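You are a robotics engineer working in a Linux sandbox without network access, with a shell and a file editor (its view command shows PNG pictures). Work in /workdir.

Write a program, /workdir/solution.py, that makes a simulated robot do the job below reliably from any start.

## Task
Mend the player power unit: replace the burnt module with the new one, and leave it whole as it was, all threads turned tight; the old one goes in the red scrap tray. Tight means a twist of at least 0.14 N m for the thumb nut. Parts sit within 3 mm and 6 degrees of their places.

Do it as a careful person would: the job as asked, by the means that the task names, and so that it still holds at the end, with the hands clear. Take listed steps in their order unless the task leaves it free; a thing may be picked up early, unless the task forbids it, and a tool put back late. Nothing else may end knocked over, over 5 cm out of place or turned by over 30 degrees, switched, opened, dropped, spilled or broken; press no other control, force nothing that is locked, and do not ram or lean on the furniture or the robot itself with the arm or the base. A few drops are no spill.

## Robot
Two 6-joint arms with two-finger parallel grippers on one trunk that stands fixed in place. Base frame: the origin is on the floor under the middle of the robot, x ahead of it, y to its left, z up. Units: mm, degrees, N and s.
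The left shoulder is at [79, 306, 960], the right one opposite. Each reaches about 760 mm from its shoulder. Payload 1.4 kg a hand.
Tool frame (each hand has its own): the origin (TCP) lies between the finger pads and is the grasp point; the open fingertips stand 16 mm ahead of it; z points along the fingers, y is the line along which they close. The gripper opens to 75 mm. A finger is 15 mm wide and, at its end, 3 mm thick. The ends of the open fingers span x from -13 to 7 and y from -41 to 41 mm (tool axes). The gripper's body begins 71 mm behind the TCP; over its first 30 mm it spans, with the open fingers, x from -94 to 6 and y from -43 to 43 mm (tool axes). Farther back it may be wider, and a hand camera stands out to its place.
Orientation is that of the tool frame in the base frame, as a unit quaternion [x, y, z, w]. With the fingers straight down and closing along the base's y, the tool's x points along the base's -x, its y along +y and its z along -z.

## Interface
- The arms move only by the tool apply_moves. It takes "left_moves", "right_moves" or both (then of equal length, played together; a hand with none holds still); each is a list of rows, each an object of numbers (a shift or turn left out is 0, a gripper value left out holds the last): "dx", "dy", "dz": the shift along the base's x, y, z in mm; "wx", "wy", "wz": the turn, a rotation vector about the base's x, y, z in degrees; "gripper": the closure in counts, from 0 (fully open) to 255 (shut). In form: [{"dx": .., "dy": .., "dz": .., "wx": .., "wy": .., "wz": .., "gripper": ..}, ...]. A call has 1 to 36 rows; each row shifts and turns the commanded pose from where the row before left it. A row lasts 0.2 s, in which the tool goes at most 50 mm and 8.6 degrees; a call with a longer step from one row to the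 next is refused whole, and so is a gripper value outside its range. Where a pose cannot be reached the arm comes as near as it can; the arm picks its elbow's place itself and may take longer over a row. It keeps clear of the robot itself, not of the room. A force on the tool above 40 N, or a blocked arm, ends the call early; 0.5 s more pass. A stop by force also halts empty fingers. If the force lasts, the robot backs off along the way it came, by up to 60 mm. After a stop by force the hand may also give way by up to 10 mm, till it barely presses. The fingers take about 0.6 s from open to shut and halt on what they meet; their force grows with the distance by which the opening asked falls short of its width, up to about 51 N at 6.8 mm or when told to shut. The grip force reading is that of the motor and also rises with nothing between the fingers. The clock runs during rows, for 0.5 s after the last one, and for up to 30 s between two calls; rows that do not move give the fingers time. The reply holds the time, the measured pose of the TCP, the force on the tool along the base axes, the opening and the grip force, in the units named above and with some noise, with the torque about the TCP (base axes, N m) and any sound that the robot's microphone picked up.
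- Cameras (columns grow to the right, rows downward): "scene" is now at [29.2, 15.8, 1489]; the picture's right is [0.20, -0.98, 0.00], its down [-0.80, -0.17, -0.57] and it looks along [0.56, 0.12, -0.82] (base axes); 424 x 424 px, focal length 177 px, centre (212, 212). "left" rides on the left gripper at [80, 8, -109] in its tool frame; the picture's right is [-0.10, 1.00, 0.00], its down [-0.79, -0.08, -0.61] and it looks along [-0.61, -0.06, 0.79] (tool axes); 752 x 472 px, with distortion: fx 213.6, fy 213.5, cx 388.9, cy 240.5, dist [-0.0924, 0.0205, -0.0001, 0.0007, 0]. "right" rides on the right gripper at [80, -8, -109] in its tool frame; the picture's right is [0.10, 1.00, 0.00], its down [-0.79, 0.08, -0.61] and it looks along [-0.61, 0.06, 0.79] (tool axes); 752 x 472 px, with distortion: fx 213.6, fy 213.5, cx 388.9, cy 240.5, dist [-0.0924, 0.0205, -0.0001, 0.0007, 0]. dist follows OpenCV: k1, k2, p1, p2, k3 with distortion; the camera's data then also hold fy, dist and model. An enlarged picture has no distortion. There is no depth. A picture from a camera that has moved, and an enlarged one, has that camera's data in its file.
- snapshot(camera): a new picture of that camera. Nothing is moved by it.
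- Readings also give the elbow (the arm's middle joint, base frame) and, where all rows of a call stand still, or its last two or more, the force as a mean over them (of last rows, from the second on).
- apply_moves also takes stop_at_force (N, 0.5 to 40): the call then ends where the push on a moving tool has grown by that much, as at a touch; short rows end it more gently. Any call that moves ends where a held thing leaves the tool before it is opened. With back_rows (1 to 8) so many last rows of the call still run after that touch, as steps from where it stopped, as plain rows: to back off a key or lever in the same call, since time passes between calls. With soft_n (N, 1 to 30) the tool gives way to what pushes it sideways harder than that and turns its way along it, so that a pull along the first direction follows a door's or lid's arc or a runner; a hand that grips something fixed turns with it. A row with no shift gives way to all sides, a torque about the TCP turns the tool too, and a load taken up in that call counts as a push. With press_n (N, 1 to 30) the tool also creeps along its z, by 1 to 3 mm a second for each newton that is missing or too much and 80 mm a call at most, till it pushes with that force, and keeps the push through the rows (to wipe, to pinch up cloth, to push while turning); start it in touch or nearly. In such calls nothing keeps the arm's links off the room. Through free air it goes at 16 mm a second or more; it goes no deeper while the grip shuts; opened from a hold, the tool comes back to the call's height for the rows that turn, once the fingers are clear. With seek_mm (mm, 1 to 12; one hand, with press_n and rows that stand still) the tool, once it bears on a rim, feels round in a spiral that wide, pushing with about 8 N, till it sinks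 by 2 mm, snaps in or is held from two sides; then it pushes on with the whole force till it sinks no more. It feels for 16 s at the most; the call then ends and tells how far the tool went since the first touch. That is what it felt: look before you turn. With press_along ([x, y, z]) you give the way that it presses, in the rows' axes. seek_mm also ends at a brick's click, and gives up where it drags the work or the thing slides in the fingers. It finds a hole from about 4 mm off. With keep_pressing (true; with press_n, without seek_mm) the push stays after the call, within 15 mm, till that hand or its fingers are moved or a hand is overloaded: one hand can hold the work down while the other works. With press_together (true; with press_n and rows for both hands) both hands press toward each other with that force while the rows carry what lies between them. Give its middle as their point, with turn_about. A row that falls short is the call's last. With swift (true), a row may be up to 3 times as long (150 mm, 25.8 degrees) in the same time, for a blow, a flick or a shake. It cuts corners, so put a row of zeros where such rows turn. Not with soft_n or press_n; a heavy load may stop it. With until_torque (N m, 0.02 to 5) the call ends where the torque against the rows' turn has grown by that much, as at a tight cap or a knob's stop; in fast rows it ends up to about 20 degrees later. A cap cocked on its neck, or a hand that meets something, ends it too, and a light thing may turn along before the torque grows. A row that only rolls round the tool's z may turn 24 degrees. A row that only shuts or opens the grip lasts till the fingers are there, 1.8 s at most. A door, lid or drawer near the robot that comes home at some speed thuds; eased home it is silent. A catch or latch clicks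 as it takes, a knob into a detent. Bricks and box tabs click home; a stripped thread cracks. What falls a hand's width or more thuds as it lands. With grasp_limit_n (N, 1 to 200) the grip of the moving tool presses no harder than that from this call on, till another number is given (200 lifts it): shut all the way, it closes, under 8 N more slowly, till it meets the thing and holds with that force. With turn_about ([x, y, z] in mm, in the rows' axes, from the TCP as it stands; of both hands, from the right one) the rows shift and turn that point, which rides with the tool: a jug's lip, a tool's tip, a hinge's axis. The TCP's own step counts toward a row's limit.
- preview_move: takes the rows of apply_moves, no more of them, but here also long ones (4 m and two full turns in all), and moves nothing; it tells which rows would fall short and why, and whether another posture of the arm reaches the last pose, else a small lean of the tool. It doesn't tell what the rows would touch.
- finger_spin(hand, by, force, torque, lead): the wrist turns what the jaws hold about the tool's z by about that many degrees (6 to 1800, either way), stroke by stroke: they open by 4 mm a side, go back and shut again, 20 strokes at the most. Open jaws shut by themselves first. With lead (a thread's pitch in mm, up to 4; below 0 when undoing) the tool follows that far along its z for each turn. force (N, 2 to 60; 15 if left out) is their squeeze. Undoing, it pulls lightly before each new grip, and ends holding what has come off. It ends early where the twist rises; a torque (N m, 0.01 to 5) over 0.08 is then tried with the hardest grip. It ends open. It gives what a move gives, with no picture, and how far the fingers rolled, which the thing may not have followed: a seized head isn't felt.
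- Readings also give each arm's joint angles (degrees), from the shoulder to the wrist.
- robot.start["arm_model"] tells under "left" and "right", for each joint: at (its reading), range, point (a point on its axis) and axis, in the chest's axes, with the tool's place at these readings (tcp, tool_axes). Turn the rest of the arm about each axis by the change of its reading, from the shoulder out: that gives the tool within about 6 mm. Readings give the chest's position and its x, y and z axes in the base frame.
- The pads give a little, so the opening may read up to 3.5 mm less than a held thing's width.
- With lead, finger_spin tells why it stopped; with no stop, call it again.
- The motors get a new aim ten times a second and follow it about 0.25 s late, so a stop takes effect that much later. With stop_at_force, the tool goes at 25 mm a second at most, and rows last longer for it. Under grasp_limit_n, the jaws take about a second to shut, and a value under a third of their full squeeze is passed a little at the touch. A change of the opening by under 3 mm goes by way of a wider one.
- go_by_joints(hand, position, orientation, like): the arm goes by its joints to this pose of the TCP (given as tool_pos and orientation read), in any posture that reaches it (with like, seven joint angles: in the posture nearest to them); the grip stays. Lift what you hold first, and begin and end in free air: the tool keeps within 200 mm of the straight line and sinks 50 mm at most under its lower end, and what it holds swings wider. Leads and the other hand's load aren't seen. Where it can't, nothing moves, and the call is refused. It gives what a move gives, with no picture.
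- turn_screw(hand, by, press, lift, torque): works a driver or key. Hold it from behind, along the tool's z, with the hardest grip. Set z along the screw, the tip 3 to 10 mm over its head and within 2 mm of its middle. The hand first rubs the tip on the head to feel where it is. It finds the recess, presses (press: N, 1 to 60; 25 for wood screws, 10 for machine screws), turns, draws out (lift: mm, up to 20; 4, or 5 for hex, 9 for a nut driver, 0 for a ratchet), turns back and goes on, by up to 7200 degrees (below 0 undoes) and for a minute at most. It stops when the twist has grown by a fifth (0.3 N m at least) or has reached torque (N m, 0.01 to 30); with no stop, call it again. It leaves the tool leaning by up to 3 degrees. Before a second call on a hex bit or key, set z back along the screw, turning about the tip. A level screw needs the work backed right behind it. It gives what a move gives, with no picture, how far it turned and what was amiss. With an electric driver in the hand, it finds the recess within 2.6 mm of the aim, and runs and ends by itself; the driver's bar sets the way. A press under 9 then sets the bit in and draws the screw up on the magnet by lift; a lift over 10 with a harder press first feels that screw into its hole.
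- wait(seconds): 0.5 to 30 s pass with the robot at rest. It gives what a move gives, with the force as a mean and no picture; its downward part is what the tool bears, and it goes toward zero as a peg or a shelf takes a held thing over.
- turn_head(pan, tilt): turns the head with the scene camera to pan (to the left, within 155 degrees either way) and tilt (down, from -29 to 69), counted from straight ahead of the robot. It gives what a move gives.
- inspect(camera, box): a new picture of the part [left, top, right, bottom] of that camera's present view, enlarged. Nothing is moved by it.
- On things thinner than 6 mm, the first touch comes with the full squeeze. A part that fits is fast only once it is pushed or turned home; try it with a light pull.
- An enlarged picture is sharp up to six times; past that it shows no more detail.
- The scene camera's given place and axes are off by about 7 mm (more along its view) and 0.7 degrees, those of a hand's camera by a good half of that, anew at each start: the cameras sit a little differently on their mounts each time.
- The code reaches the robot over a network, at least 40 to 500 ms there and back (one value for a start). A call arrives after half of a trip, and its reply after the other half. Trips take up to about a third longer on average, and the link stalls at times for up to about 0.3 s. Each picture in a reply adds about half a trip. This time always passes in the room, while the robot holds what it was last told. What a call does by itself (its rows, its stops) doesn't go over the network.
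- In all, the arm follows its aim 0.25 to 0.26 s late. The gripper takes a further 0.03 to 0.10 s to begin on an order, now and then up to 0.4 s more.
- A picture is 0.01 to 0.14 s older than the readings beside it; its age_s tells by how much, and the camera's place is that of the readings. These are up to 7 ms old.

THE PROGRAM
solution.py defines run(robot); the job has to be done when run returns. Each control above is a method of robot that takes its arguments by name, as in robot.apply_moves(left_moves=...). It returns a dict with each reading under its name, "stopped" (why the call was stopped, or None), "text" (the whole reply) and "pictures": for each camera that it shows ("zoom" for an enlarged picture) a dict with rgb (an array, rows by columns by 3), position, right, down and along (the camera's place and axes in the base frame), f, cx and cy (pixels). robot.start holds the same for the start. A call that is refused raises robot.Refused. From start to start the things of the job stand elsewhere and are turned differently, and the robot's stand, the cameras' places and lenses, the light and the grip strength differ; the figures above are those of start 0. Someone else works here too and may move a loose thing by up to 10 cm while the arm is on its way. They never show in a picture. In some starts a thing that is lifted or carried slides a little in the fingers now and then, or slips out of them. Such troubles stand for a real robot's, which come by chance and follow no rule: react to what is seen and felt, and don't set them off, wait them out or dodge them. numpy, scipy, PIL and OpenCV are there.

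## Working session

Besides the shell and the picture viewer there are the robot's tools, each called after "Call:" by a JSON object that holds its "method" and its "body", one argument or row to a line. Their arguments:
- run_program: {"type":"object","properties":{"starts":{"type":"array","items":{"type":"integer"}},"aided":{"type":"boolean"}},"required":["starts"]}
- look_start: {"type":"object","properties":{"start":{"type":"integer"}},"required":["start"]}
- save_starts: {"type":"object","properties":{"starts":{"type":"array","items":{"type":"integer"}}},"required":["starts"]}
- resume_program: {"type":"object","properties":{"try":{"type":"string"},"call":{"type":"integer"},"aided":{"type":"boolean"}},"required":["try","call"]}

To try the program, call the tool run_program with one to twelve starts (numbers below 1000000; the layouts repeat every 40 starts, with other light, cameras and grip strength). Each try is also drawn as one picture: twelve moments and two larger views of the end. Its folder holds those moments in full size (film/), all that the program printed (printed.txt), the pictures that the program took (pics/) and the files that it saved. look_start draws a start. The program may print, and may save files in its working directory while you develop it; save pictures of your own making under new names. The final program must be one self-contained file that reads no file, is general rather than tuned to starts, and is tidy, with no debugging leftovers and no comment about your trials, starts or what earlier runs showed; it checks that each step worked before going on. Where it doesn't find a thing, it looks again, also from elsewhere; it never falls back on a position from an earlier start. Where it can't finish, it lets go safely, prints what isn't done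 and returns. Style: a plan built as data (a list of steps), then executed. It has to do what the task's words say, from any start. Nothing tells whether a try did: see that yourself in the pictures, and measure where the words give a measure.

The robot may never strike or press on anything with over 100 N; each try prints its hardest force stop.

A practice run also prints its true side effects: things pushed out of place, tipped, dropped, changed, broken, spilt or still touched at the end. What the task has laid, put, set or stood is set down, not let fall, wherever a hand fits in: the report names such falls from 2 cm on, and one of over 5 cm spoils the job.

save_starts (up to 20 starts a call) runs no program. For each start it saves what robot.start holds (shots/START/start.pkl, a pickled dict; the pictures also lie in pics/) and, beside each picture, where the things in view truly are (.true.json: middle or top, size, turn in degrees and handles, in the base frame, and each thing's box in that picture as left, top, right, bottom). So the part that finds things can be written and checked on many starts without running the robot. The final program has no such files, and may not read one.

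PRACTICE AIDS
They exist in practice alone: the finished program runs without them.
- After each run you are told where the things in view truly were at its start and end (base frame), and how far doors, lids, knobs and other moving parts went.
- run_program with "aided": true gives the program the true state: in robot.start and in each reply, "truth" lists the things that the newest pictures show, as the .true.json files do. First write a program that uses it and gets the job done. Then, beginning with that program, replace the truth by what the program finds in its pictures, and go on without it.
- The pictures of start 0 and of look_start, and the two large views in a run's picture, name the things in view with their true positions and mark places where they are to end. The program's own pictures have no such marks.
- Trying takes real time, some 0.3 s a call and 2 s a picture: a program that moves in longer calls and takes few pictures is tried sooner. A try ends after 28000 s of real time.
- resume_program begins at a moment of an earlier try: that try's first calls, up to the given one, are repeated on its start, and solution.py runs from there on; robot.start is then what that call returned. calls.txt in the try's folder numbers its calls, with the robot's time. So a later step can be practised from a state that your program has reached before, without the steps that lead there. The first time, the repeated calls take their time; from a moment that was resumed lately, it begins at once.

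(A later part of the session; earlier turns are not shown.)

Call:
{"method": "run_program", "body": {
  "starts": [1549,1564,1625,1678,1700,1735,1773,1832,1875,1889,1951,1962]
}}

```text
start 1549: the program ran to its end; ended at 1056 s after 695 calls; force stops 0; side effects: none; picture: runs/058_start1549/film.png
truly, at the start (base frame, mm): power unit case middle [436.0, 122.0, 780.0], turned -78.0 degrees; heat sink middle [426.0, 140.0, 781.0], turned -78.0 degrees; vented cover middle [436.0, 122.0, 793.0], turned -78.0 degrees; new module middle [533.0, -149.0, 760.0], turned 16.0 degrees; thumb nut middle [419.0, 198.0, 809.0], turned -78.0 degrees; red scrap tray top [429.0, -64.0, 754.0], turned -92.0 degrees; scrap tray middle [429.0, -64.0, 760.0], turned -92.0 degrees; parts pad middle [515.0, -104.0, 754.0], turned -90.0 degrees; power unit leaflet middle [413.0, -401.0, 883.0], turned -91.0 degrees; soldering iron middle [667.0, -205.0, 789.0], turned 0.0 degrees
truly, at the end (base frame, mm): power unit case middle [432.0, 117.0, 780.0], turned -78.0 degrees; heat sink middle [422.0, 135.0, 781.0], turned -79.0 degrees; vented cover middle [433.0, 117.0, 793.0], turned -78.0 degrees; new module middle [422.0, 135.0, 771.0], turned -79.0 degrees; heat sink clamp middle [422.0, 135.0, 789.0], turned -78.0 degrees; thumb nut middle [416.0, 193.0, 809.0], turned -58.0 degrees; thumb nut middle [449.0, 41.0, 809.0], turned -96.0 degrees; burnt module middle [433.0, -67.0, 761.0], turned -45.0 degrees; red scrap tray top [429.0, -64.0, 754.0], turned -92.0 degrees; power unit leaflet middle [413.0, -401.0, 883.0], turned -91.0 degrees; scrap tray middle [429.0, -64.0, 760.0], turned -92.0 degrees
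truly, parts that move: tweezers leg turns from 0 (shut) to 4 (open) degrees: -0 at the start, -0 to -0 on the way, -0 at the end; pump release button slides from 0 (shut) to 2 (open) mm: -0 at the start, -0 to -0 on the way, -0 at the end; pump plunger slides from 0 (shut) to 36 (open) mm: -0 at the start, -0 to -0 on the way, -0 at the end; narrow ribbon cable turns from -12 (shut) to 80 (open) degrees: 2 at the start, 2 to 2 on the way, 2 at the end; wide ribbon cable turns from -12 (shut) to 80 (open) degrees: -0 at the start, -0 to -0 on the way, -0 at the end
The power unit is mended.

start 1564: the program ran to its end; ended at 1033 s after 656 calls; force stops 0; side effects: none; picture: runs/058_start1564/film.png
truly, at the start (base frame, mm): power unit case middle [479.0, 111.0, 780.0], turned -123.0 degrees; heat sink middle [485.0, 131.0, 781.0], turned -123.0 degrees; vented cover middle [479.0, 111.0, 793.0], turned -123.0 degrees; new module middle [572.0, -168.0, 757.0], turned 180.0 degrees; thumb nut middle [522.0, 176.0, 809.0], turned -123.0 degrees; thumb nut middle [437.0, 46.0, 809.0], turned -123.0 degrees; red scrap tray top [467.0, -128.0, 754.0], turned -66.0 degrees; scrap tray middle [467.0, -128.0, 760.0], turned -66.0 degrees; parts pad middle [565.0, -105.0, 754.0], turned -90.0 degrees
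truly, at the end (base frame, mm): power unit case middle [473.0, 109.0, 780.0], turned -126.0 degrees; heat sink middle [480.0, 128.0, 781.0], turned -125.0 degrees; vented cover middle [472.0, 108.0, 793.0], turned -126.0 degrees; new module middle [480.0, 129.0, 771.0], turned -125.0 degrees; heat sink clamp middle [480.0, 129.0, 790.0], turned -126.0 degrees; thumb nut middle [519.0, 172.0, 809.0], turned -138.0 degrees; thumb nut middle [427.0, 46.0, 809.0], turned -133.0 degrees; burnt module middle [465.0, -118.0, 761.0], turned -45.0 degrees; red scrap tray top [467.0, -128.0, 754.0], turned -66.0 degrees; power unit leaflet middle [489.0, -425.0, 883.0], turned -90.0 degrees; scrap tray middle [467.0, -128.0, 760.0], turned -66.0 degrees
truly, parts that move: pump release button slides from 0 (shut) to 2 (open) mm: -0 at the start, -0 to -0 on the way, -0 at the end; pump plunger slides from 0 (shut) to 36 (open) mm: -0 at the start, -0 to -0 on the way, -0 at the end; narrow ribbon cable turns from -12 (shut) to 80 (open) degrees: 2 at the start, 2 to 2 on the way, 2 at the end; tweezers leg turns from 0 (shut) to 4 (open) degrees: -0 at the start, -0 to -0 on the way, -0 at the end; wide ribbon cable turns from -12 (shut) to 80 (open) degrees: -0 at the start, -0 to -0 on the way, -0 at the end
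take_off clamp: the right arm stopped in row 3 (right hand): the arm was blocked (hand on something outside); the commanded pose is now the measured one
screw_on right nut: the right nut does not show where it lay
The power unit is mended.

start 1625: the program ran to its end; ended at 1096 s after 666 calls; force stops 0; side effects: none; picture: runs/058_start1625/film.png
truly, at the start (base frame, mm): power unit case middle [414.0, 43.0, 780.0], turned -83.0 degrees; heat sink middle [405.0, 62.0, 781.0], turned -83.0 degrees; vented cover middle [414.0, 43.0, 793.0], turned -83.0 degrees; new module middle [542.0, -243.0, 760.0], turned -130.0 degrees; thumb nut middle [404.0, 121.0, 809.0], turned -83.0 degrees; thumb nut middle [424.0, -34.0, 809.0], turned -83.0 degrees; red scrap tray top [414.0, -193.0, 754.0], turned 51.0 degrees; scrap tray middle [414.0, -193.0, 760.0], turned 51.0 degrees; parts pad middle [514.0, -204.0, 754.0], turned -90.0 degrees; soldering iron middle [667.0, -305.0, 789.0], turned 0.0 degrees; power unit leaflet middle [432.0, -523.0, 883.0], turned -90.0 degrees
truly, at the end (base frame, mm): power unit case middle [402.0, 38.0, 780.0], turned -82.0 degrees; heat sink middle [394.0, 57.0, 781.0], turned -83.0 degrees; vented cover middle [403.0, 38.0, 793.0], turned -82.0 degrees; new module middle [394.0, 57.0, 771.0], turned -83.0 degrees; heat sink clamp middle [394.0, 57.0, 789.0], turned -83.0 degrees; thumb nut middle [392.0, 116.0, 809.0], turned -66.0 degrees; thumb nut middle [413.0, -39.0, 809.0], turned -79.0 degrees; burnt module middle [418.0, -193.0, 761.0], turned -53.0 degrees; red scrap tray top [415.0, -194.0, 754.0], turned 52.0 degrees; power unit leaflet middle [432.0, -523.0, 883.0], turned -90.0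 degrees; scrap tray middle [415.0, -194.0, 760.0], turned 52.0 degrees; parts pad middle [514.0, -204.0, 754.0], turned -90.0 degrees
truly, parts that move: narrow ribbon cable turns from -12 (shut) to 80 (open) degrees: 2 at the start, 2 to 2 on the way, 2 at the end; wide ribbon cable turns from -12 (shut) to 80 (open) degrees: -0 at the start, -0 to -0 on the way, -0 at the end; pump release button slides from 0 (shut) to 2 (open) mm: -0 at the start, -0 to -0 on the way, -0 at the end; pump plunger slides from 0 (shut) to 36 (open) mm: -0 at the start, -0 to -0 on the way, -0 at the end; tweezers leg turns from 0 (shut) to 4 (open) degrees: -0 at the start, -0 to -0 on the way, -0 at the end
unscrew right nut: the right nut has slipped out of the fingers
unscrew right nut: the left arm stopped in row 1 (left hand): the held thing left the tool; the commanded pose is now the measured one
scrap burnt module: the left arm stopped in row 1 (left hand): the held thing left the tool; the commanded pose is now the measured one
fit cover: the cover does not show where it lay
fit cover: there is no clear way for the left arm
The power unit is mended.

start 1678: the program ran to its end; ended at 1399 s after 841 calls; force stops 0; side effects: none; picture: runs/058_start1678/film.png
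truly, at the start (base frame, mm): power unit case middle [436.0, 130.0, 780.0], turned -89.0 degrees; vented cover middle [436.0, 130.0, 793.0], turned -89.0 degrees; new module middle [473.0, -117.0, 757.0], turned 153.0 degrees; thumb nut middle [435.0, 208.0, 809.0], turned -89.0 degrees; thumb nut middle [438.0, 52.0, 809.0], turned -89.0 degrees; red scrap tray top [390.0, -75.0, 754.0], turned -90.0 degrees; scrap tray middle [390.0, -75.0, 760.0], turned -90.0 degrees; parts pad middle [515.0, -55.0, 754.0], turned -90.0 degrees; power unit leaflet middle [427.0, -366.0, 883.0], turned -91.0 degrees; soldering iron middle [668.0, -155.0, 789.0], turned 0.0 degrees
truly, at the end (base frame, mm): power unit case middle [435.0, 130.0, 780.0], turned -90.0 degrees; heat sink middle [430.0, 150.0, 781.0], turned -90.0 degrees; vented cover middle [436.0, 130.0, 793.0], turned -89.0 degrees; new module middle [429.0, 150.0, 771.0], turned -90.0 degrees; heat sink clamp middle [429.0, 150.0, 789.0], turned -89.0 degrees; thumb nut middle [435.0, 208.0, 809.0], turned 141.0 degrees; thumb nut middle [436.0, 52.0, 809.0], turned -110.0 degrees; burnt module middle [393.0, -78.0, 761.0], turned -49.0 degrees; red scrap tray top [393.0, -78.0, 754.0], turned -90.0 degrees; power unit leaflet middle [427.0, -366.0, 883.0], turned -91.0 degrees; scrap tray middle [393.0, -78.0, 760.0], turned -90.0 degrees
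truly, parts that move: pump release button slides from 0 (shut) to 2 (open) mm: -0 at the start, -0 to -0 on the way, -0 at the end; pump plunger slides from 0 (shut) to 36 (open) mm: -0 at the start, -0 to -0 on the way, -0 at the end; tweezers leg turns from 0 (shut) to 4 (open) degrees: -0 at the start, -0 to -0 on the way, -0 at the end; narrow ribbon cable turns from -12 (shut) to 80 (open) degrees: 2 at the start, 2 to 2 on the way, 2 at the end; wide ribbon cable turns from -12 (shut) to 80 (open) degrees: -0 at the start, -0 to -0 on the way, -0 at the end; top grey drawer unit drawer slides from 0 (shut) to 455 (open) mm: 0 at the start, 0 to 0 on the way, 0 at the end; meter dial turns from 0 (shut) to 180 (open) degrees: 90 at the start, 90 to 90 on the way, 90 at the end
fit new module: the left arm stopped in row 12 (left hand): the held thing left the tool; the commanded pose is now the measured one
fit new module: the left arm stopped in row 10 (left hand): the held thing left the tool; the commanded pose is now the measured one
fit new module: the left arm stopped in row 8 (left hand): the held thing left the tool; the commanded pose is now the measured one
The power unit is mended.

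start 1700: the program ran to its end; ended at 943 s after 642 calls; force stops 0; side effects: none; picture: runs/058_start1700/film.png
truly, at the start (base frame, mm): power unit case middle [488.0, 102.0, 780.0], turned -71.0 degrees; heat sink middle [476.0, 119.0, 781.0], turned -71.0 degrees; vented cover middle [488.0, 102.0, 793.0], turned -71.0 degrees; new module middle [438.0, -220.0, 757.0], turned 113.0 degrees; thumb nut middle [463.0, 176.0, 809.0], turned -71.0 degrees; thumb nut middle [513.0, 28.0, 809.0], turned -71.0 degrees; red scrap tray top [468.0, -124.0, 754.0], turned 95.0 degrees; scrap tray middle [468.0, -124.0, 760.0], turned 95.0 degrees; parts pad middle [565.0, -155.0, 754.0], turned -90.0 degrees; power unit leaflet middle [489.0, -475.0, 883.0], turned -90.0 degrees; soldering iron middle [717.0, -255.0, 789.0], turned 0.0 degrees
truly, at the end (base frame, mm): power unit case middle [481.0, 110.0, 780.0], turned -72.0 degrees; heat sink middle [469.0, 127.0, 781.0], turned -72.0 degrees; vented cover middle [481.0, 109.0, 793.0], turned -72.0 degrees; new module middle [469.0, 127.0, 771.0], turned -71.0 degrees; heat sink clamp middle [469.0, 127.0, 789.0], turned -72.0 degrees; thumb nut middle [456.0, 184.0, 809.0], turned 158.0 degrees; thumb nut middle [505.0, 36.0, 809.0], turned -98.0 degrees; burnt module middle [482.0, -142.0, 761.0], turned -46.0 degrees; red scrap tray top [471.0, -127.0, 754.0], turned 95.0 degrees; power unit leaflet middle [489.0, -475.0, 883.0], turned -90.0 degrees; scrap tray middle [471.0, -127.0, 760.0], turned 95.0 degrees
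truly, parts that move: meter dial turns from 0 (shut) to 180 (open) degrees: 90 at the start, 90 to 90 on the way, 90 at the end; narrow ribbon cable turns from -12 (shut) to 80 (open) degrees: 2 at the start, 2 to 2 on the way, 2 at the end; pump release button slides from 0 (shut) to 2 (open) mm: -0 at the start, -0 to -0 on the way, -0 at the end; pump plunger slides from 0 (shut) to 36 (open) mm: -0 at the start, -0 to -0 on the way, -0 at the end; wide ribbon cable turns from -12 (shut) to 80 (open) degrees: -0 at the start, -0 to -0 on the way, -0 at the end; top grey drawer unit drawer slides from 0 (shut) to 455 (open) mm: 0 at the start, 0 to 0 on the way, 0 at the end; tweezers leg turns from 0 (shut) to 4 (open) degrees: -0 at the start, -0 to -0 on the way, -0 at the end
take_off cover: the left arm stopped in row 2 (left hand): the held thing left the tool; the commanded pose is now the measured one
screw_on right nut: the left arm stopped in row 8 (left hand): the held thing left the tool; the commanded pose is now the measured one
The power unit is mended.

start 1735: the program ran to its end; ended at 1242 s after 763 calls; force stops 0; side effects: none; picture: runs/058_start1735/film.png
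truly, at the start (base frame, mm): power unit case middle [485.0, 339.0, 780.0], turned -112.0 degrees; vented cover middle [485.0, 339.0, 793.0], turned -112.0 degrees; new module middle [497.0, -53.0, 763.0], turned -28.0 degrees; thumb nut middle [514.0, 411.0, 809.0], turned -112.0 degrees; thumb nut middle [455.0, 267.0, 809.0], turned -112.0 degrees; red scrap tray top [443.0, 109.0, 754.0], turned 149.0 degrees; scrap tray middle [443.0, 109.0, 760.0], turned 149.0 degrees; parts pad middle [528.0, -51.0, 754.0], turned -92.0 degrees; power unit leaflet middle [489.0, -318.0, 883.0], turned -91.0 degrees
truly, at the end (base frame, mm): power unit case middle [478.0, 337.0, 780.0], turned -112.0 degrees; heat sink middle [481.0, 358.0, 781.0], turned -112.0 degrees; vented cover middle [479.0, 338.0, 793.0], turned -112.0 degrees; new module middle [480.0, 358.0, 771.0], turned -112.0 degrees; heat sink clamp middle [480.0, 358.0, 790.0], turned -112.0 degrees; thumb nut middle [507.0, 409.0, 809.0], turned 152.0 degrees; thumb nut middle [449.0, 265.0, 809.0], turned -123.0 degrees; burnt module middle [449.0, 107.0, 761.0], turned -26.0 degrees; red scrap tray top [444.0, 108.0, 754.0], turned 149.0 degrees; power unit leaflet middle [489.0, -318.0, 883.0], turned -91.0 degrees; scrap tray middle [444.0, 108.0, 760.0], turned 149.0 degrees
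truly, parts that move: tweezers leg turns from 0 (shut) to 4 (open) degrees: -0 at the start, -0 to -0 on the way, -0 at the end; meter dial turns from 0 (shut) to 180 (open) degrees: 90 at the start, 90 to 90 on the way, 90 at the end; pump release button slides from 0 (shut) to 2 (open) mm: -0 at the start, -0 to -0 on the way, -0 at the end; pump plunger slides from 0 (shut) to 36 (open) mm: -0 at the start, -0 to -0 on the way, -0 at the end; narrow ribbon cable turns from -12 (shut) to 80 (open) degrees: 2 at the start, 2 to 2 on the way, 2 at the end; wide ribbon cable turns from -12 (shut) to 80 (open) degrees: -0 at the start, -0 to -0 on the way, -0 at the end
The power unit is mended.

start 1773: the program ran to its end; ended at 1085 s after 761 calls; force stops 0; side effects: none; picture: runs/058_start1773/film.png
truly, at the start (base frame, mm): power unit case middle [537.0, 145.0, 780.0], turned -116.0 degrees; vented cover middle [537.0, 145.0, 793.0], turned -116.0 degrees; new module middle [569.0, -106.0, 757.0], turned 78.0 degrees; thumb nut middle [571.0, 215.0, 809.0], turned -116.0 degrees; thumb nut middle [503.0, 75.0, 809.0], turned -116.0 degrees; red scrap tray top [490.0, -75.0, 754.0], turned -90.0 degrees; scrap tray middle [490.0, -75.0, 760.0], turned -90.0 degrees; parts pad middle [615.0, -55.0, 754.0], turned -90.0 degrees; power unit leaflet middle [539.0, -375.0, 883.0], turned -90.0 degrees
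truly, at the end (base frame, mm): power unit case middle [537.0, 145.0, 780.0], turned -115.0 degrees; heat sink middle [540.0, 166.0, 781.0], turned -116.0 degrees; vented cover middle [538.0, 146.0, 793.0], turned -115.0 degrees; new module middle [540.0, 166.0, 771.0], turned -116.0 degrees; heat sink clamp middle [540.0, 166.0, 789.0], turned -116.0 degrees; thumb nut middle [570.0, 216.0, 809.0], turned -92.0 degrees; thumb nut middle [504.0, 75.0, 809.0], turned -160.0 degrees; burnt module middle [494.0, -77.0, 761.0], turned -41.0 degrees; red scrap tray top [491.0, -76.0, 754.0], turned -90.0 degrees; power unit leaflet middle [539.0, -375.0, 883.0], turned -90.0 degrees
truly, parts that move: pump release button slides from 0 (shut) to 2 (open) mm: -0 at the start, -0 to -0 on the way, -0 at the end; pump plunger slides from 0 (shut) to 36 (open) mm: -0 at the start, -0 to -0 on the way, -0 at the end; tweezers leg turns from 0 (shut) to 4 (open) degrees: -0 at the start, -0 to -0 on the way, -0 at the end; narrow ribbon cable turns from -12 (shut) to 80 (open) degrees: 2 at the start, 2 to 2 on the way, 2 at the end; top grey drawer unit drawer slides from 0 (shut) to 455 (open) mm: 0 at the start, 0 to 0 on the way, 0 at the end; meter dial turns from 0 (shut) to 180 (open) degrees: 90 at the start, 90 to 90 on the way, 90 at the end
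screw_on right nut: the right nut does not show where it lay
The power unit is mended.

start 1832: the program ran to its end; ended at 1013 s after 734 calls; force stops 0; side effects: none; picture: runs/058_start1832/film.png
truly, at the start (base frame, mm): power unit case middle [416.0, 130.0, 780.0], turned -98.0 degrees; heat sink middle [413.0, 150.0, 781.0], turned -98.0 degrees; vented cover middle [416.0, 130.0, 793.0], turned -98.0 degrees; new module middle [482.0, -110.0, 762.0], turned -131.0 degrees; thumb nut middle [428.0, 207.0, 809.0], turned -98.0 degrees; thumb nut middle [405.0, 52.0, 809.0], turned -98.0 degrees; red scrap tray top [376.0, -61.0, 754.0], turned -115.0 degrees; scrap tray middle [376.0, -61.0, 760.0], turned -115.0 degrees; parts pad middle [512.0, -87.0, 754.0], turned -117.0 degrees
truly, at the end (base frame, mm): power unit case middle [415.0, 128.0, 780.0], turned -98.0 degrees; heat sink middle [412.0, 148.0, 781.0], turned -98.0 degrees; vented cover middle [415.0, 128.0, 793.0], turned -98.0 degrees; new module middle [411.0, 148.0, 771.0], turned -97.0 degrees; heat sink clamp middle [411.0, 148.0, 789.0], turned -98.0 degrees; thumb nut middle [425.0, 205.0, 809.0], turned -110.0 degrees; thumb nut middle [404.0, 50.0, 809.0], turned -117.0 degrees; burnt module middle [380.0, -66.0, 761.0], turned -49.0 degrees; red scrap tray top [376.0, -62.0, 754.0], turned -115.0 degrees; power unit leaflet middle [431.0, -453.0, 883.0], turned -92.0 degrees; scrap tray middle [376.0, -62.0, 760.0], turned -115.0 degrees
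truly, parts that move: tweezers leg turns from 0 (shut) to 4 (open) degrees: -0 at the start, -0 to -0 on the way, -0 at the end; narrow ribbon cable turns from -12 (shut) to 80 (open) degrees: 2 at the start, 2 to 2 on the way, 2 at the end; pump release button slides from 0 (shut) to 2 (open) mm: -0 at the start, -0 to -0 on the way, -0 at the end; pump plunger slides from 0 (shut) to 36 (open) mm: -0 at the start, -0 to -0 on the way, -0 at the end; wide ribbon cable turns from -12 (shut) to 80 (open) degrees: -0 at the start, -0 to -0 on the way, -0 at the end
fit heat sink: the heat sink does not lie flat on its seat
The power unit is mended.

start 1875: the program ran to its end; ended at 1317 s after 769 calls; force stops 0; side effects: none; picture: runs/058_start1875/film.png
truly, at the start (base frame, mm): power unit case middle [427.0, 232.0, 780.0], turned -73.0 degrees; heat sink middle [416.0, 249.0, 781.0], turned -73.0 degrees; vented cover middle [427.0, 232.0, 793.0], turned -73.0 degrees; new module middle [383.0, -119.0, 757.0], turned -68.0 degrees; thumb nut middle [405.0, 307.0, 809.0], turned -73.0 degrees; thumb nut middle [449.0, 157.0, 809.0], turned -73.0 degrees; red scrap tray top [393.0, 41.0, 754.0], turned 122.0 degrees; scrap tray middle [393.0, 41.0, 760.0], turned 122.0 degrees; parts pad middle [515.0, -55.0, 754.0], turned -90.0 degrees; power unit leaflet middle [415.0, -371.0, 883.0], turned -90.0 degrees; soldering iron middle [668.0, -155.0, 789.0], turned 0.0 degrees
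truly, at the end (base frame, mm): power unit case middle [423.0, 233.0, 780.0], turned -73.0 degrees; heat sink middle [411.0, 251.0, 781.0], turned -73.0 degrees; vented cover middle [423.0, 234.0, 793.0], turned -73.0 degrees; new module middle [411.0, 250.0, 771.0], turned -73.0 degrees; heat sink clamp middle [411.0, 250.0, 789.0], turned -73.0 degrees; thumb nut middle [400.0, 308.0, 809.0], turned -161.0 degrees; thumb nut middle [446.0, 159.0, 809.0], turned -83.0 degrees; burnt module middle [395.0, 40.0, 761.0], turned -37.0 degrees; red scrap tray top [395.0, 40.0, 754.0], turned 122.0 degrees; power unit leaflet middle [415.0, -371.0, 883.0], turned -90.0 degrees
truly, parts that move: tweezers leg turns from 0 (shut) to 4 (open) degrees: -0 at the start, -0 to -0 on the way, -0 at the end; meter dial turns from 0 (shut) to 180 (open) degrees: 90 at the start, 90 to 90 on the way, 90 at the end; pump release button slides from 0 (shut) to 2 (open) mm: -0 at the start, -0 to -0 on the way, -0 at the end; pump plunger slides from 0 (shut) to 36 (open) mm: -0 at the start, -0 to -0 on the way, -0 at the end; narrow ribbon cable turns from -12 (shut) to 80 (open) degrees: 2 at the start, 2 to 2 on the way, 2 at the end; wide ribbon cable turns from -12 (shut) to 80 (open) degrees: -0 at the start, -0 to -0 on the way, -0 at the end; top grey drawer unit drawer slides from 0 (shut) to 455 (open) mm: 0 at the start, 0 to 0 on the way, 0 at the end
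The power unit is mended.

start 1889: the program ran to its end; ended at 927 s after 662 calls; force stops 0; side effects: none; picture: runs/058_start1889/film.png
truly, at the start (base frame, mm): power unit case middle [492.0, 25.0, 780.0], turned -120.0 degrees; vented cover middle [492.0, 25.0, 793.0], turned -120.0 degrees; new module middle [575.0, -270.0, 757.0], turned -110.0 degrees; thumb nut middle [531.0, 93.0, 809.0], turned -120.0 degrees; thumb nut middle [453.0, -43.0, 809.0], turned -120.0 degrees; red scrap tray top [440.0, -225.0, 754.0], turned -90.0 degrees; scrap tray middle [440.0, -225.0, 760.0], turned -90.0 degrees; parts pad middle [565.0, -205.0, 754.0], turned -90.0 degrees; power unit leaflet middle [489.0, -525.0, 883.0], turned -90.0 degrees
truly, at the end (base frame, mm): power unit case middle [486.0, 22.0, 780.0], turned -120.0 degrees; heat sink middle [491.0, 42.0, 781.0], turned -120.0 degrees; vented cover middle [485.0, 21.0, 793.0], turned -120.0 degrees; new module middle [491.0, 42.0, 771.0], turned -119.0 degrees; heat sink clamp middle [491.0, 42.0, 789.0], turned -120.0 degrees; thumb nut middle [524.0, 90.0, 809.0], turned -96.0 degrees; thumb nut middle [447.0, -46.0, 809.0], turned -133.0 degrees; burnt module middle [441.0, -225.0, 761.0], turned -55.0 degrees; red scrap tray top [441.0, -226.0, 754.0], turned -90.0 degrees; scrap tray middle [441.0, -226.0, 760.0], turned -90.0 degrees; power unit leaflet middle [489.0, -525.0, 883.0], turned -90.0 degrees
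truly, parts that move: meter dial turns from 0 (shut) to 180 (open) degrees: 90 at the start, 90 to 90 on the way, 90 at the end; narrow ribbon cable turns from -12 (shut) to 80 (open) degrees: 2 at the start, 2 to 2 on the way, 2 at the end; wide ribbon cable turns from -12 (shut) to 80 (open) degrees: -0 at the start, -0 to -0 on the way, -0 at the end; pump release button slides from 0 (shut) to 2 (open) mm: -0 at the start, -0 to -0 on the way, -0 at the end; pump plunger slides from 0 (shut) to 36 (open) mm: -0 at the start, -0 to -0 on the way, -0 at the end; tweezers leg turns from 0 (shut) to 4 (open) degrees: -0 at the start, -0 to -0 on the way, -0 at the end
fit new module: the fingers closed to 12.7 mm on the new module, not to 20
The power unit is mended.

start 1951: the program ran to its end; ended at 1069 s after 744 calls; force stops 0; side effects: none; picture: runs/058_start1951/film.png
truly, at the start (base frame, mm): power unit case middle [372.0, 48.0, 780.0], turned -61.0 degrees; heat sink middle [357.0, 63.0, 781.0], turned -61.0 degrees; vented cover middle [372.0, 48.0, 793.0], turned -61.0 degrees; new module middle [479.0, -88.0, 757.0], turned -95.0 degrees; thumb nut middle [334.0, 117.0, 809.0], turned -61.0 degrees; thumb nut middle [410.0, -20.0, 809.0], turned -61.0 degrees; red scrap tray top [340.0, -175.0, 754.0], turned -90.0 degrees; scrap tray middle [340.0, -175.0, 760.0], turned -90.0 degrees; parts pad middle [465.0, -155.0, 754.0], turned -90.0 degrees; soldering iron middle [618.0, -255.0, 789.0], turned 0.0 degrees; power unit leaflet middle [360.0, -459.0, 883.0], turned -88.0 degrees; solder reel middle [586.0, -328.0, 761.0], turned 0.0 degrees; iron stand middle [629.0, -255.0, 779.0], turned -90.0 degrees; player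 front panel middle [672.0, 72.0, 789.0], turned -5.0 degrees; player top cover middle [687.0, -20.0, 765.0], turned -95.0 degrees; large cross screwdriver middle [624.0, 26.0, 795.0], turned -178.0 degrees
truly, at the end (base frame, mm): power unit case middle [373.0, 46.0, 780.0], turned -60.0 degrees; heat sink middle [359.0, 60.0, 781.0], turned -60.0 degrees; vented cover middle [374.0, 47.0, 793.0], turned -60.0 degrees; new module middle [358.0, 60.0, 771.0], turned -60.0 degrees; heat sink clamp middle [358.0, 60.0, 789.0], turned -61.0 degrees; thumb nut middle [335.0, 113.0, 809.0], turned -52.0 degrees; thumb nut middle [412.0, -22.0, 809.0], turned -68.0 degrees; burnt module middle [347.0, -183.0, 761.0], turned -59.0 degrees; red scrap tray top [345.0, -182.0, 754.0], turned -90.0 degrees; power unit leaflet middle [360.0, -460.0, 883.0], turned -88.0 degrees; scrap tray middle [345.0, -182.0, 760.0], turned -90.0 degrees; parts pad middle [465.0, -155.0, 754.0], turned -90.0 degrees; solder reel middle [586.0, -328.0, 761.0], turned 0.0 degrees; soldering iron middle [618.0, -255.0, 789.0], turned 0.0 degrees
truly, parts that move: tweezers leg turns from 0 (shut) to 4 (open) degrees: -0 at the start, -0 to -0 on the way, -0 at the end; pump release button slides from 0 (shut) to 2 (open) mm: -0 at the start, -0 to -0 on the way, -0 at the end; narrow ribbon cable turns from -12 (shut) to 80 (open) degrees: 2 at the start, 2 to 2 on the way, 2 at the end; pump plunger slides from 0 (shut) to 36 (open) mm: -0 at the start, -0 to -0 on the way, -0 at the end; wide ribbon cable turns from -12 (shut) to 80 (open) degrees: -0 at the start, -0 to -0 on the way, -0 at the end
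The power unit is mended.

start 1962: the program ran to its end; ended at 1660 s after 861 calls; force stops 0; side effects: pu module on the floor; picture: runs/058_start1962/film.png
truly, at the start (base frame, mm): power unit case middle [440.0, -10.0, 780.0], turned -77.0 degrees; heat sink middle [430.0, 9.0, 781.0], turned -77.0 degrees; vented cover middle [440.0, -9.0, 793.0], turned -77.0 degrees; new module middle [483.0, -153.0, 757.0], turned -136.0 degrees; thumb nut middle [422.0, 66.0, 809.0], turned -77.0 degrees; thumb nut middle [458.0, -85.0, 809.0], turned -77.0 degrees; red scrap tray top [390.0, -225.0, 754.0], turned -90.0 degrees; scrap tray middle [390.0, -225.0, 760.0], turned -90.0 degrees; parts pad middle [515.0, -205.0, 754.0], turned -90.0 degrees; power unit leaflet middle [406.0, -509.0, 883.0], turned -90.0 degrees; soldering iron middle [667.0, -305.0, 789.0], turned 0.0 degrees; solder reel middle [636.0, -378.0, 761.0], turned 0.0 degrees; iron stand middle [679.0, -305.0, 779.0], turned -90.0 degrees
truly, at the end (base frame, mm): power unit case middle [442.0, 223.0, 780.0], turned -97.0 degrees; heat sink middle [419.0, 404.0, 756.0], turned -84.0 degrees; vented cover middle [456.0, 544.0, 777.0], turned -78.0 degrees; new module middle [-23.0, 403.0, 10.0], turned 134.0 degrees; heat sink clamp middle [525.0, 384.0, 759.0], turned -70.0 degrees; thumb nut middle [471.0, 366.0, 757.0], turned 178.0 degrees; thumb nut middle [471.0, 420.0, 757.0], turned -177.0 degrees; burnt module middle [392.0, -227.0, 761.0], turned -61.0 degrees; red scrap tray top [391.0, -227.0, 754.0], turned -90.0 degrees; power unit leaflet middle [406.0, -509.0, 883.0], turned -90.0 degrees; scrap tray middle [391.0, -227.0, 760.0], turned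 -90.0 degrees; parts pad middle [515.0, -205.0, 754.0], turned -90.0 degrees
truly, parts that move: tweezers leg turns from 0 (shut) to 4 (open) degrees: -0 at the start, -0 to -0 on the way, -0 at the end; narrow ribbon cable turns from -12 (shut) to 80 (open) degrees: 2 at the start, 2 to 2 on the way, 2 at the end; wide ribbon cable turns from -12 (shut) to 80 (open) degrees: -0 at the start, -0 to -0 on the way, -0 at the end; pump release button slides from 0 (shut) to 2 (open) mm: -0 at the start, -0 to -0 on the way, -0 at the end; pump plunger slides from 0 (shut) to 36 (open) mm: -0 at the start, -0 to -0 on the way, -0 at the end
scrap burnt module: the tray does not show where it stood
scrap burnt module: the tray does not show where it stood
fit new module: the left arm stopped in row 12 (left hand): the held thing left the tool; the commanded pose is now the measured one
fit new module: the new module is not to be found
fit new module: the new module is not to be found
fit new module: the new module is not to be found
fit new module: the new module is not to be found
fit new module: the new module is not to be found
fit new module: the new module is not to be found
fit new module: the new module is not to be found
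fit new module: the new module is not to be found
fit new module: the new module is not to be found
fit new module: the new module is not to be found
fit new module: the new module is not to be found
Not done: fit new module; fit heat sink; fit clamp; fit cover; screw_on right nut; screw_on left nut; put_back; stand_clear
```

View /workdir/runs/058_start1962/film.png

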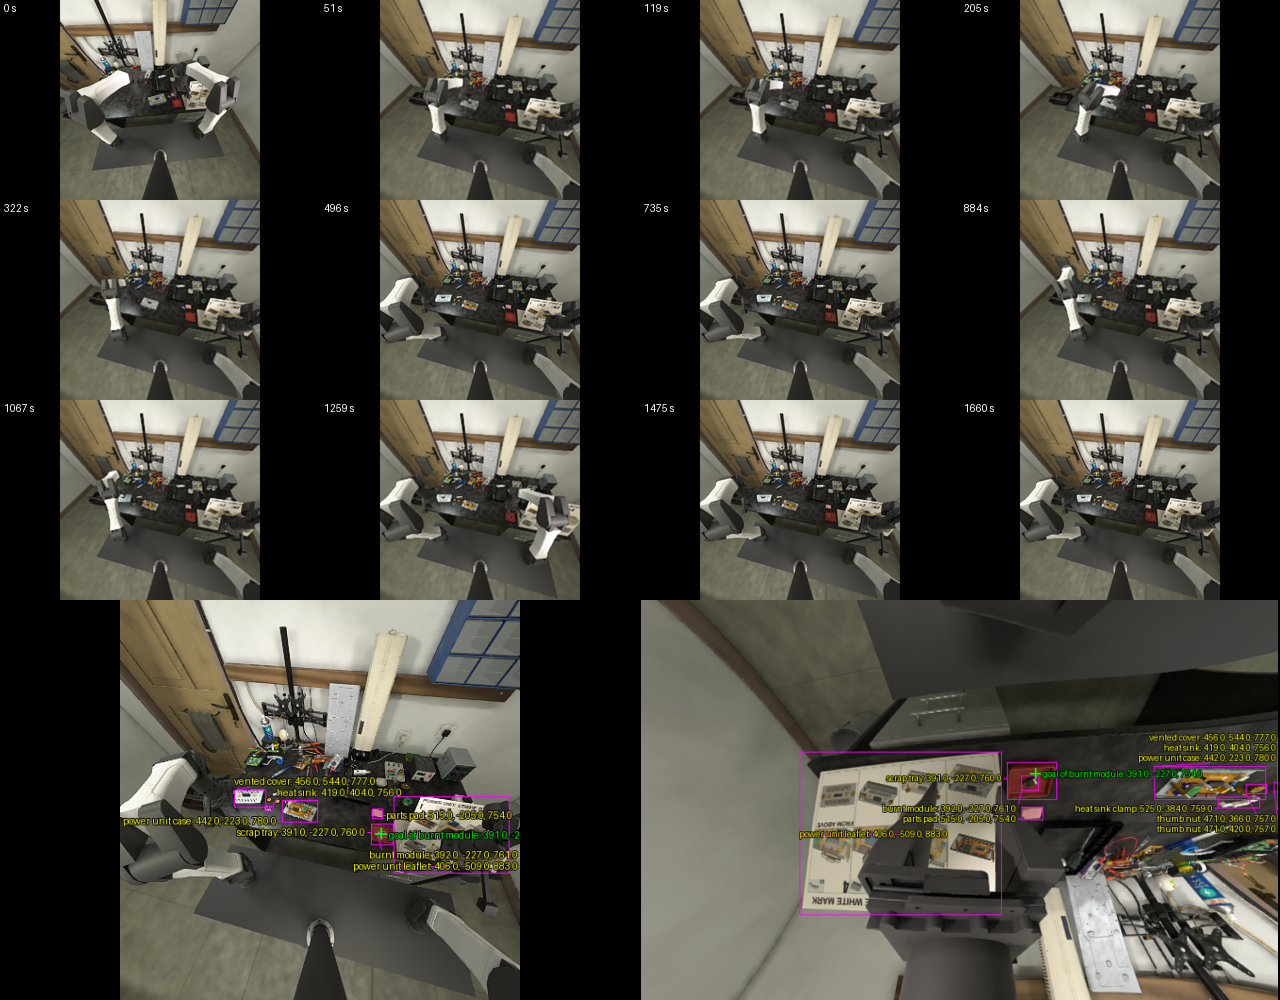

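View /workdir/runs/058_start1678/film.png

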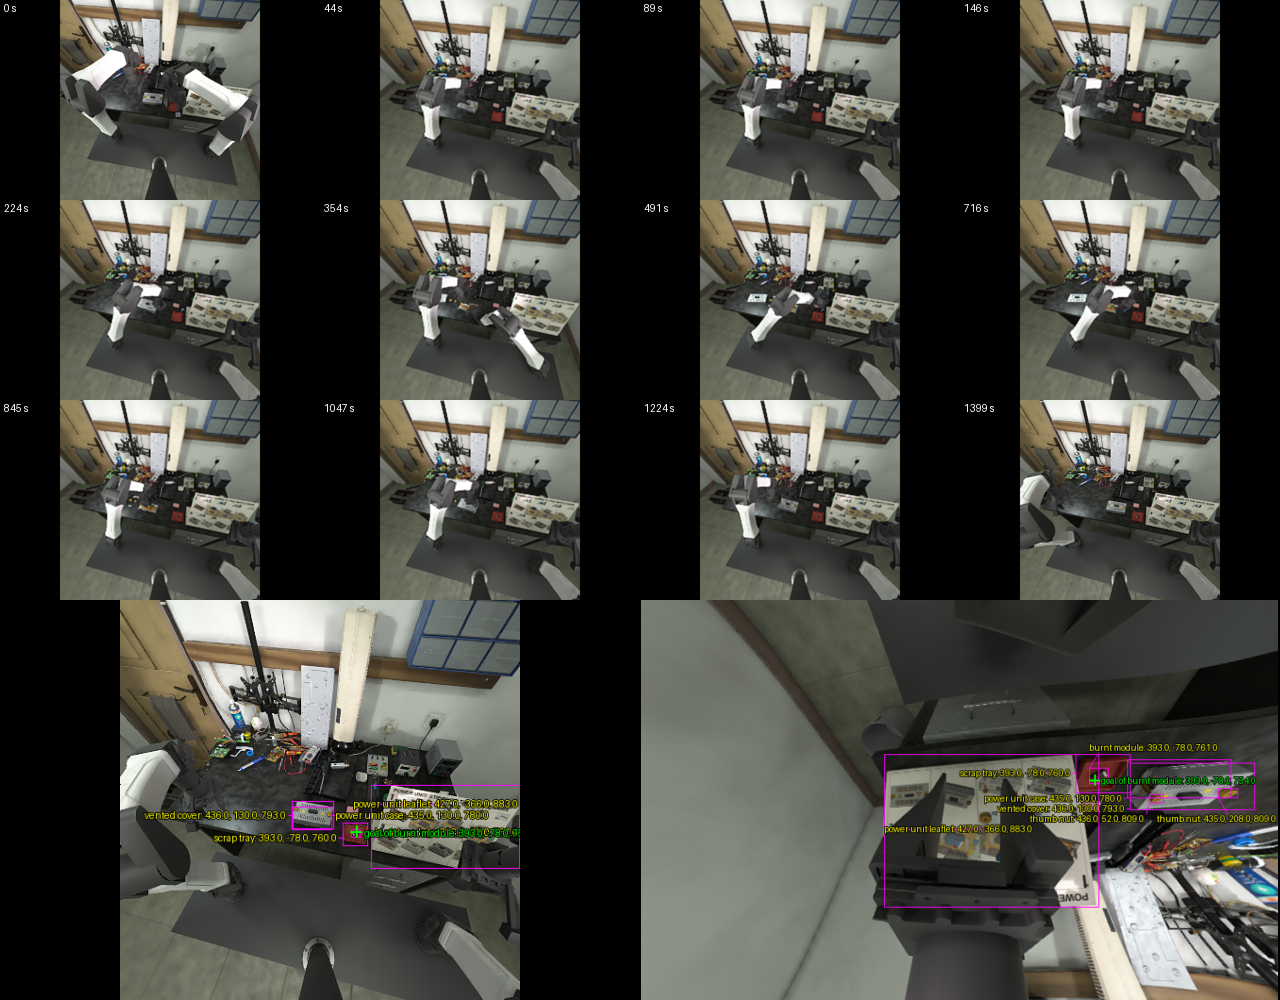

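```bash
cd /workdir; md5sum solution.py runs/058_start1951/solution.py; python3 dev/lint.py; grep -n -i -E "truth|open\(|pickle|imwrite|import os|sleep|trial|debug|start [0-9]" solution.py | head; grep -n "print(" solution.py; grep -c -E "left the tool|slipped" runs/058_*/printed.txt
```

```text
5c3e67d4f0c430b55f77bb61ef543f57  solution.py
5c3e67d4f0c430b55f77bb61ef543f57  runs/058_start1951/solution.py
undefined set()
2434:            print(f"{' '.join(step)}: {setback}")
2444:            print("Not done:", "; ".join(" ".join(step) for step in PLAN[index:]))
2446:    print("The power unit is mended.")
runs/058_start1549/printed.txt:0
runs/058_start1564/printed.txt:0
runs/058_start1625/printed.txt:3
runs/058_start1678/printed.txt:3
runs/058_start1700/printed.txt:2
runs/058_start1735/printed.txt:0
runs/058_start1773/printed.txt:0
runs/058_start1832/printed.txt:0
runs/058_start1875/printed.txt:0
runs/058_start1889/printed.txt:0
runs/058_start1951/printed.txt:0
runs/058_start1962/printed.txt:1
```

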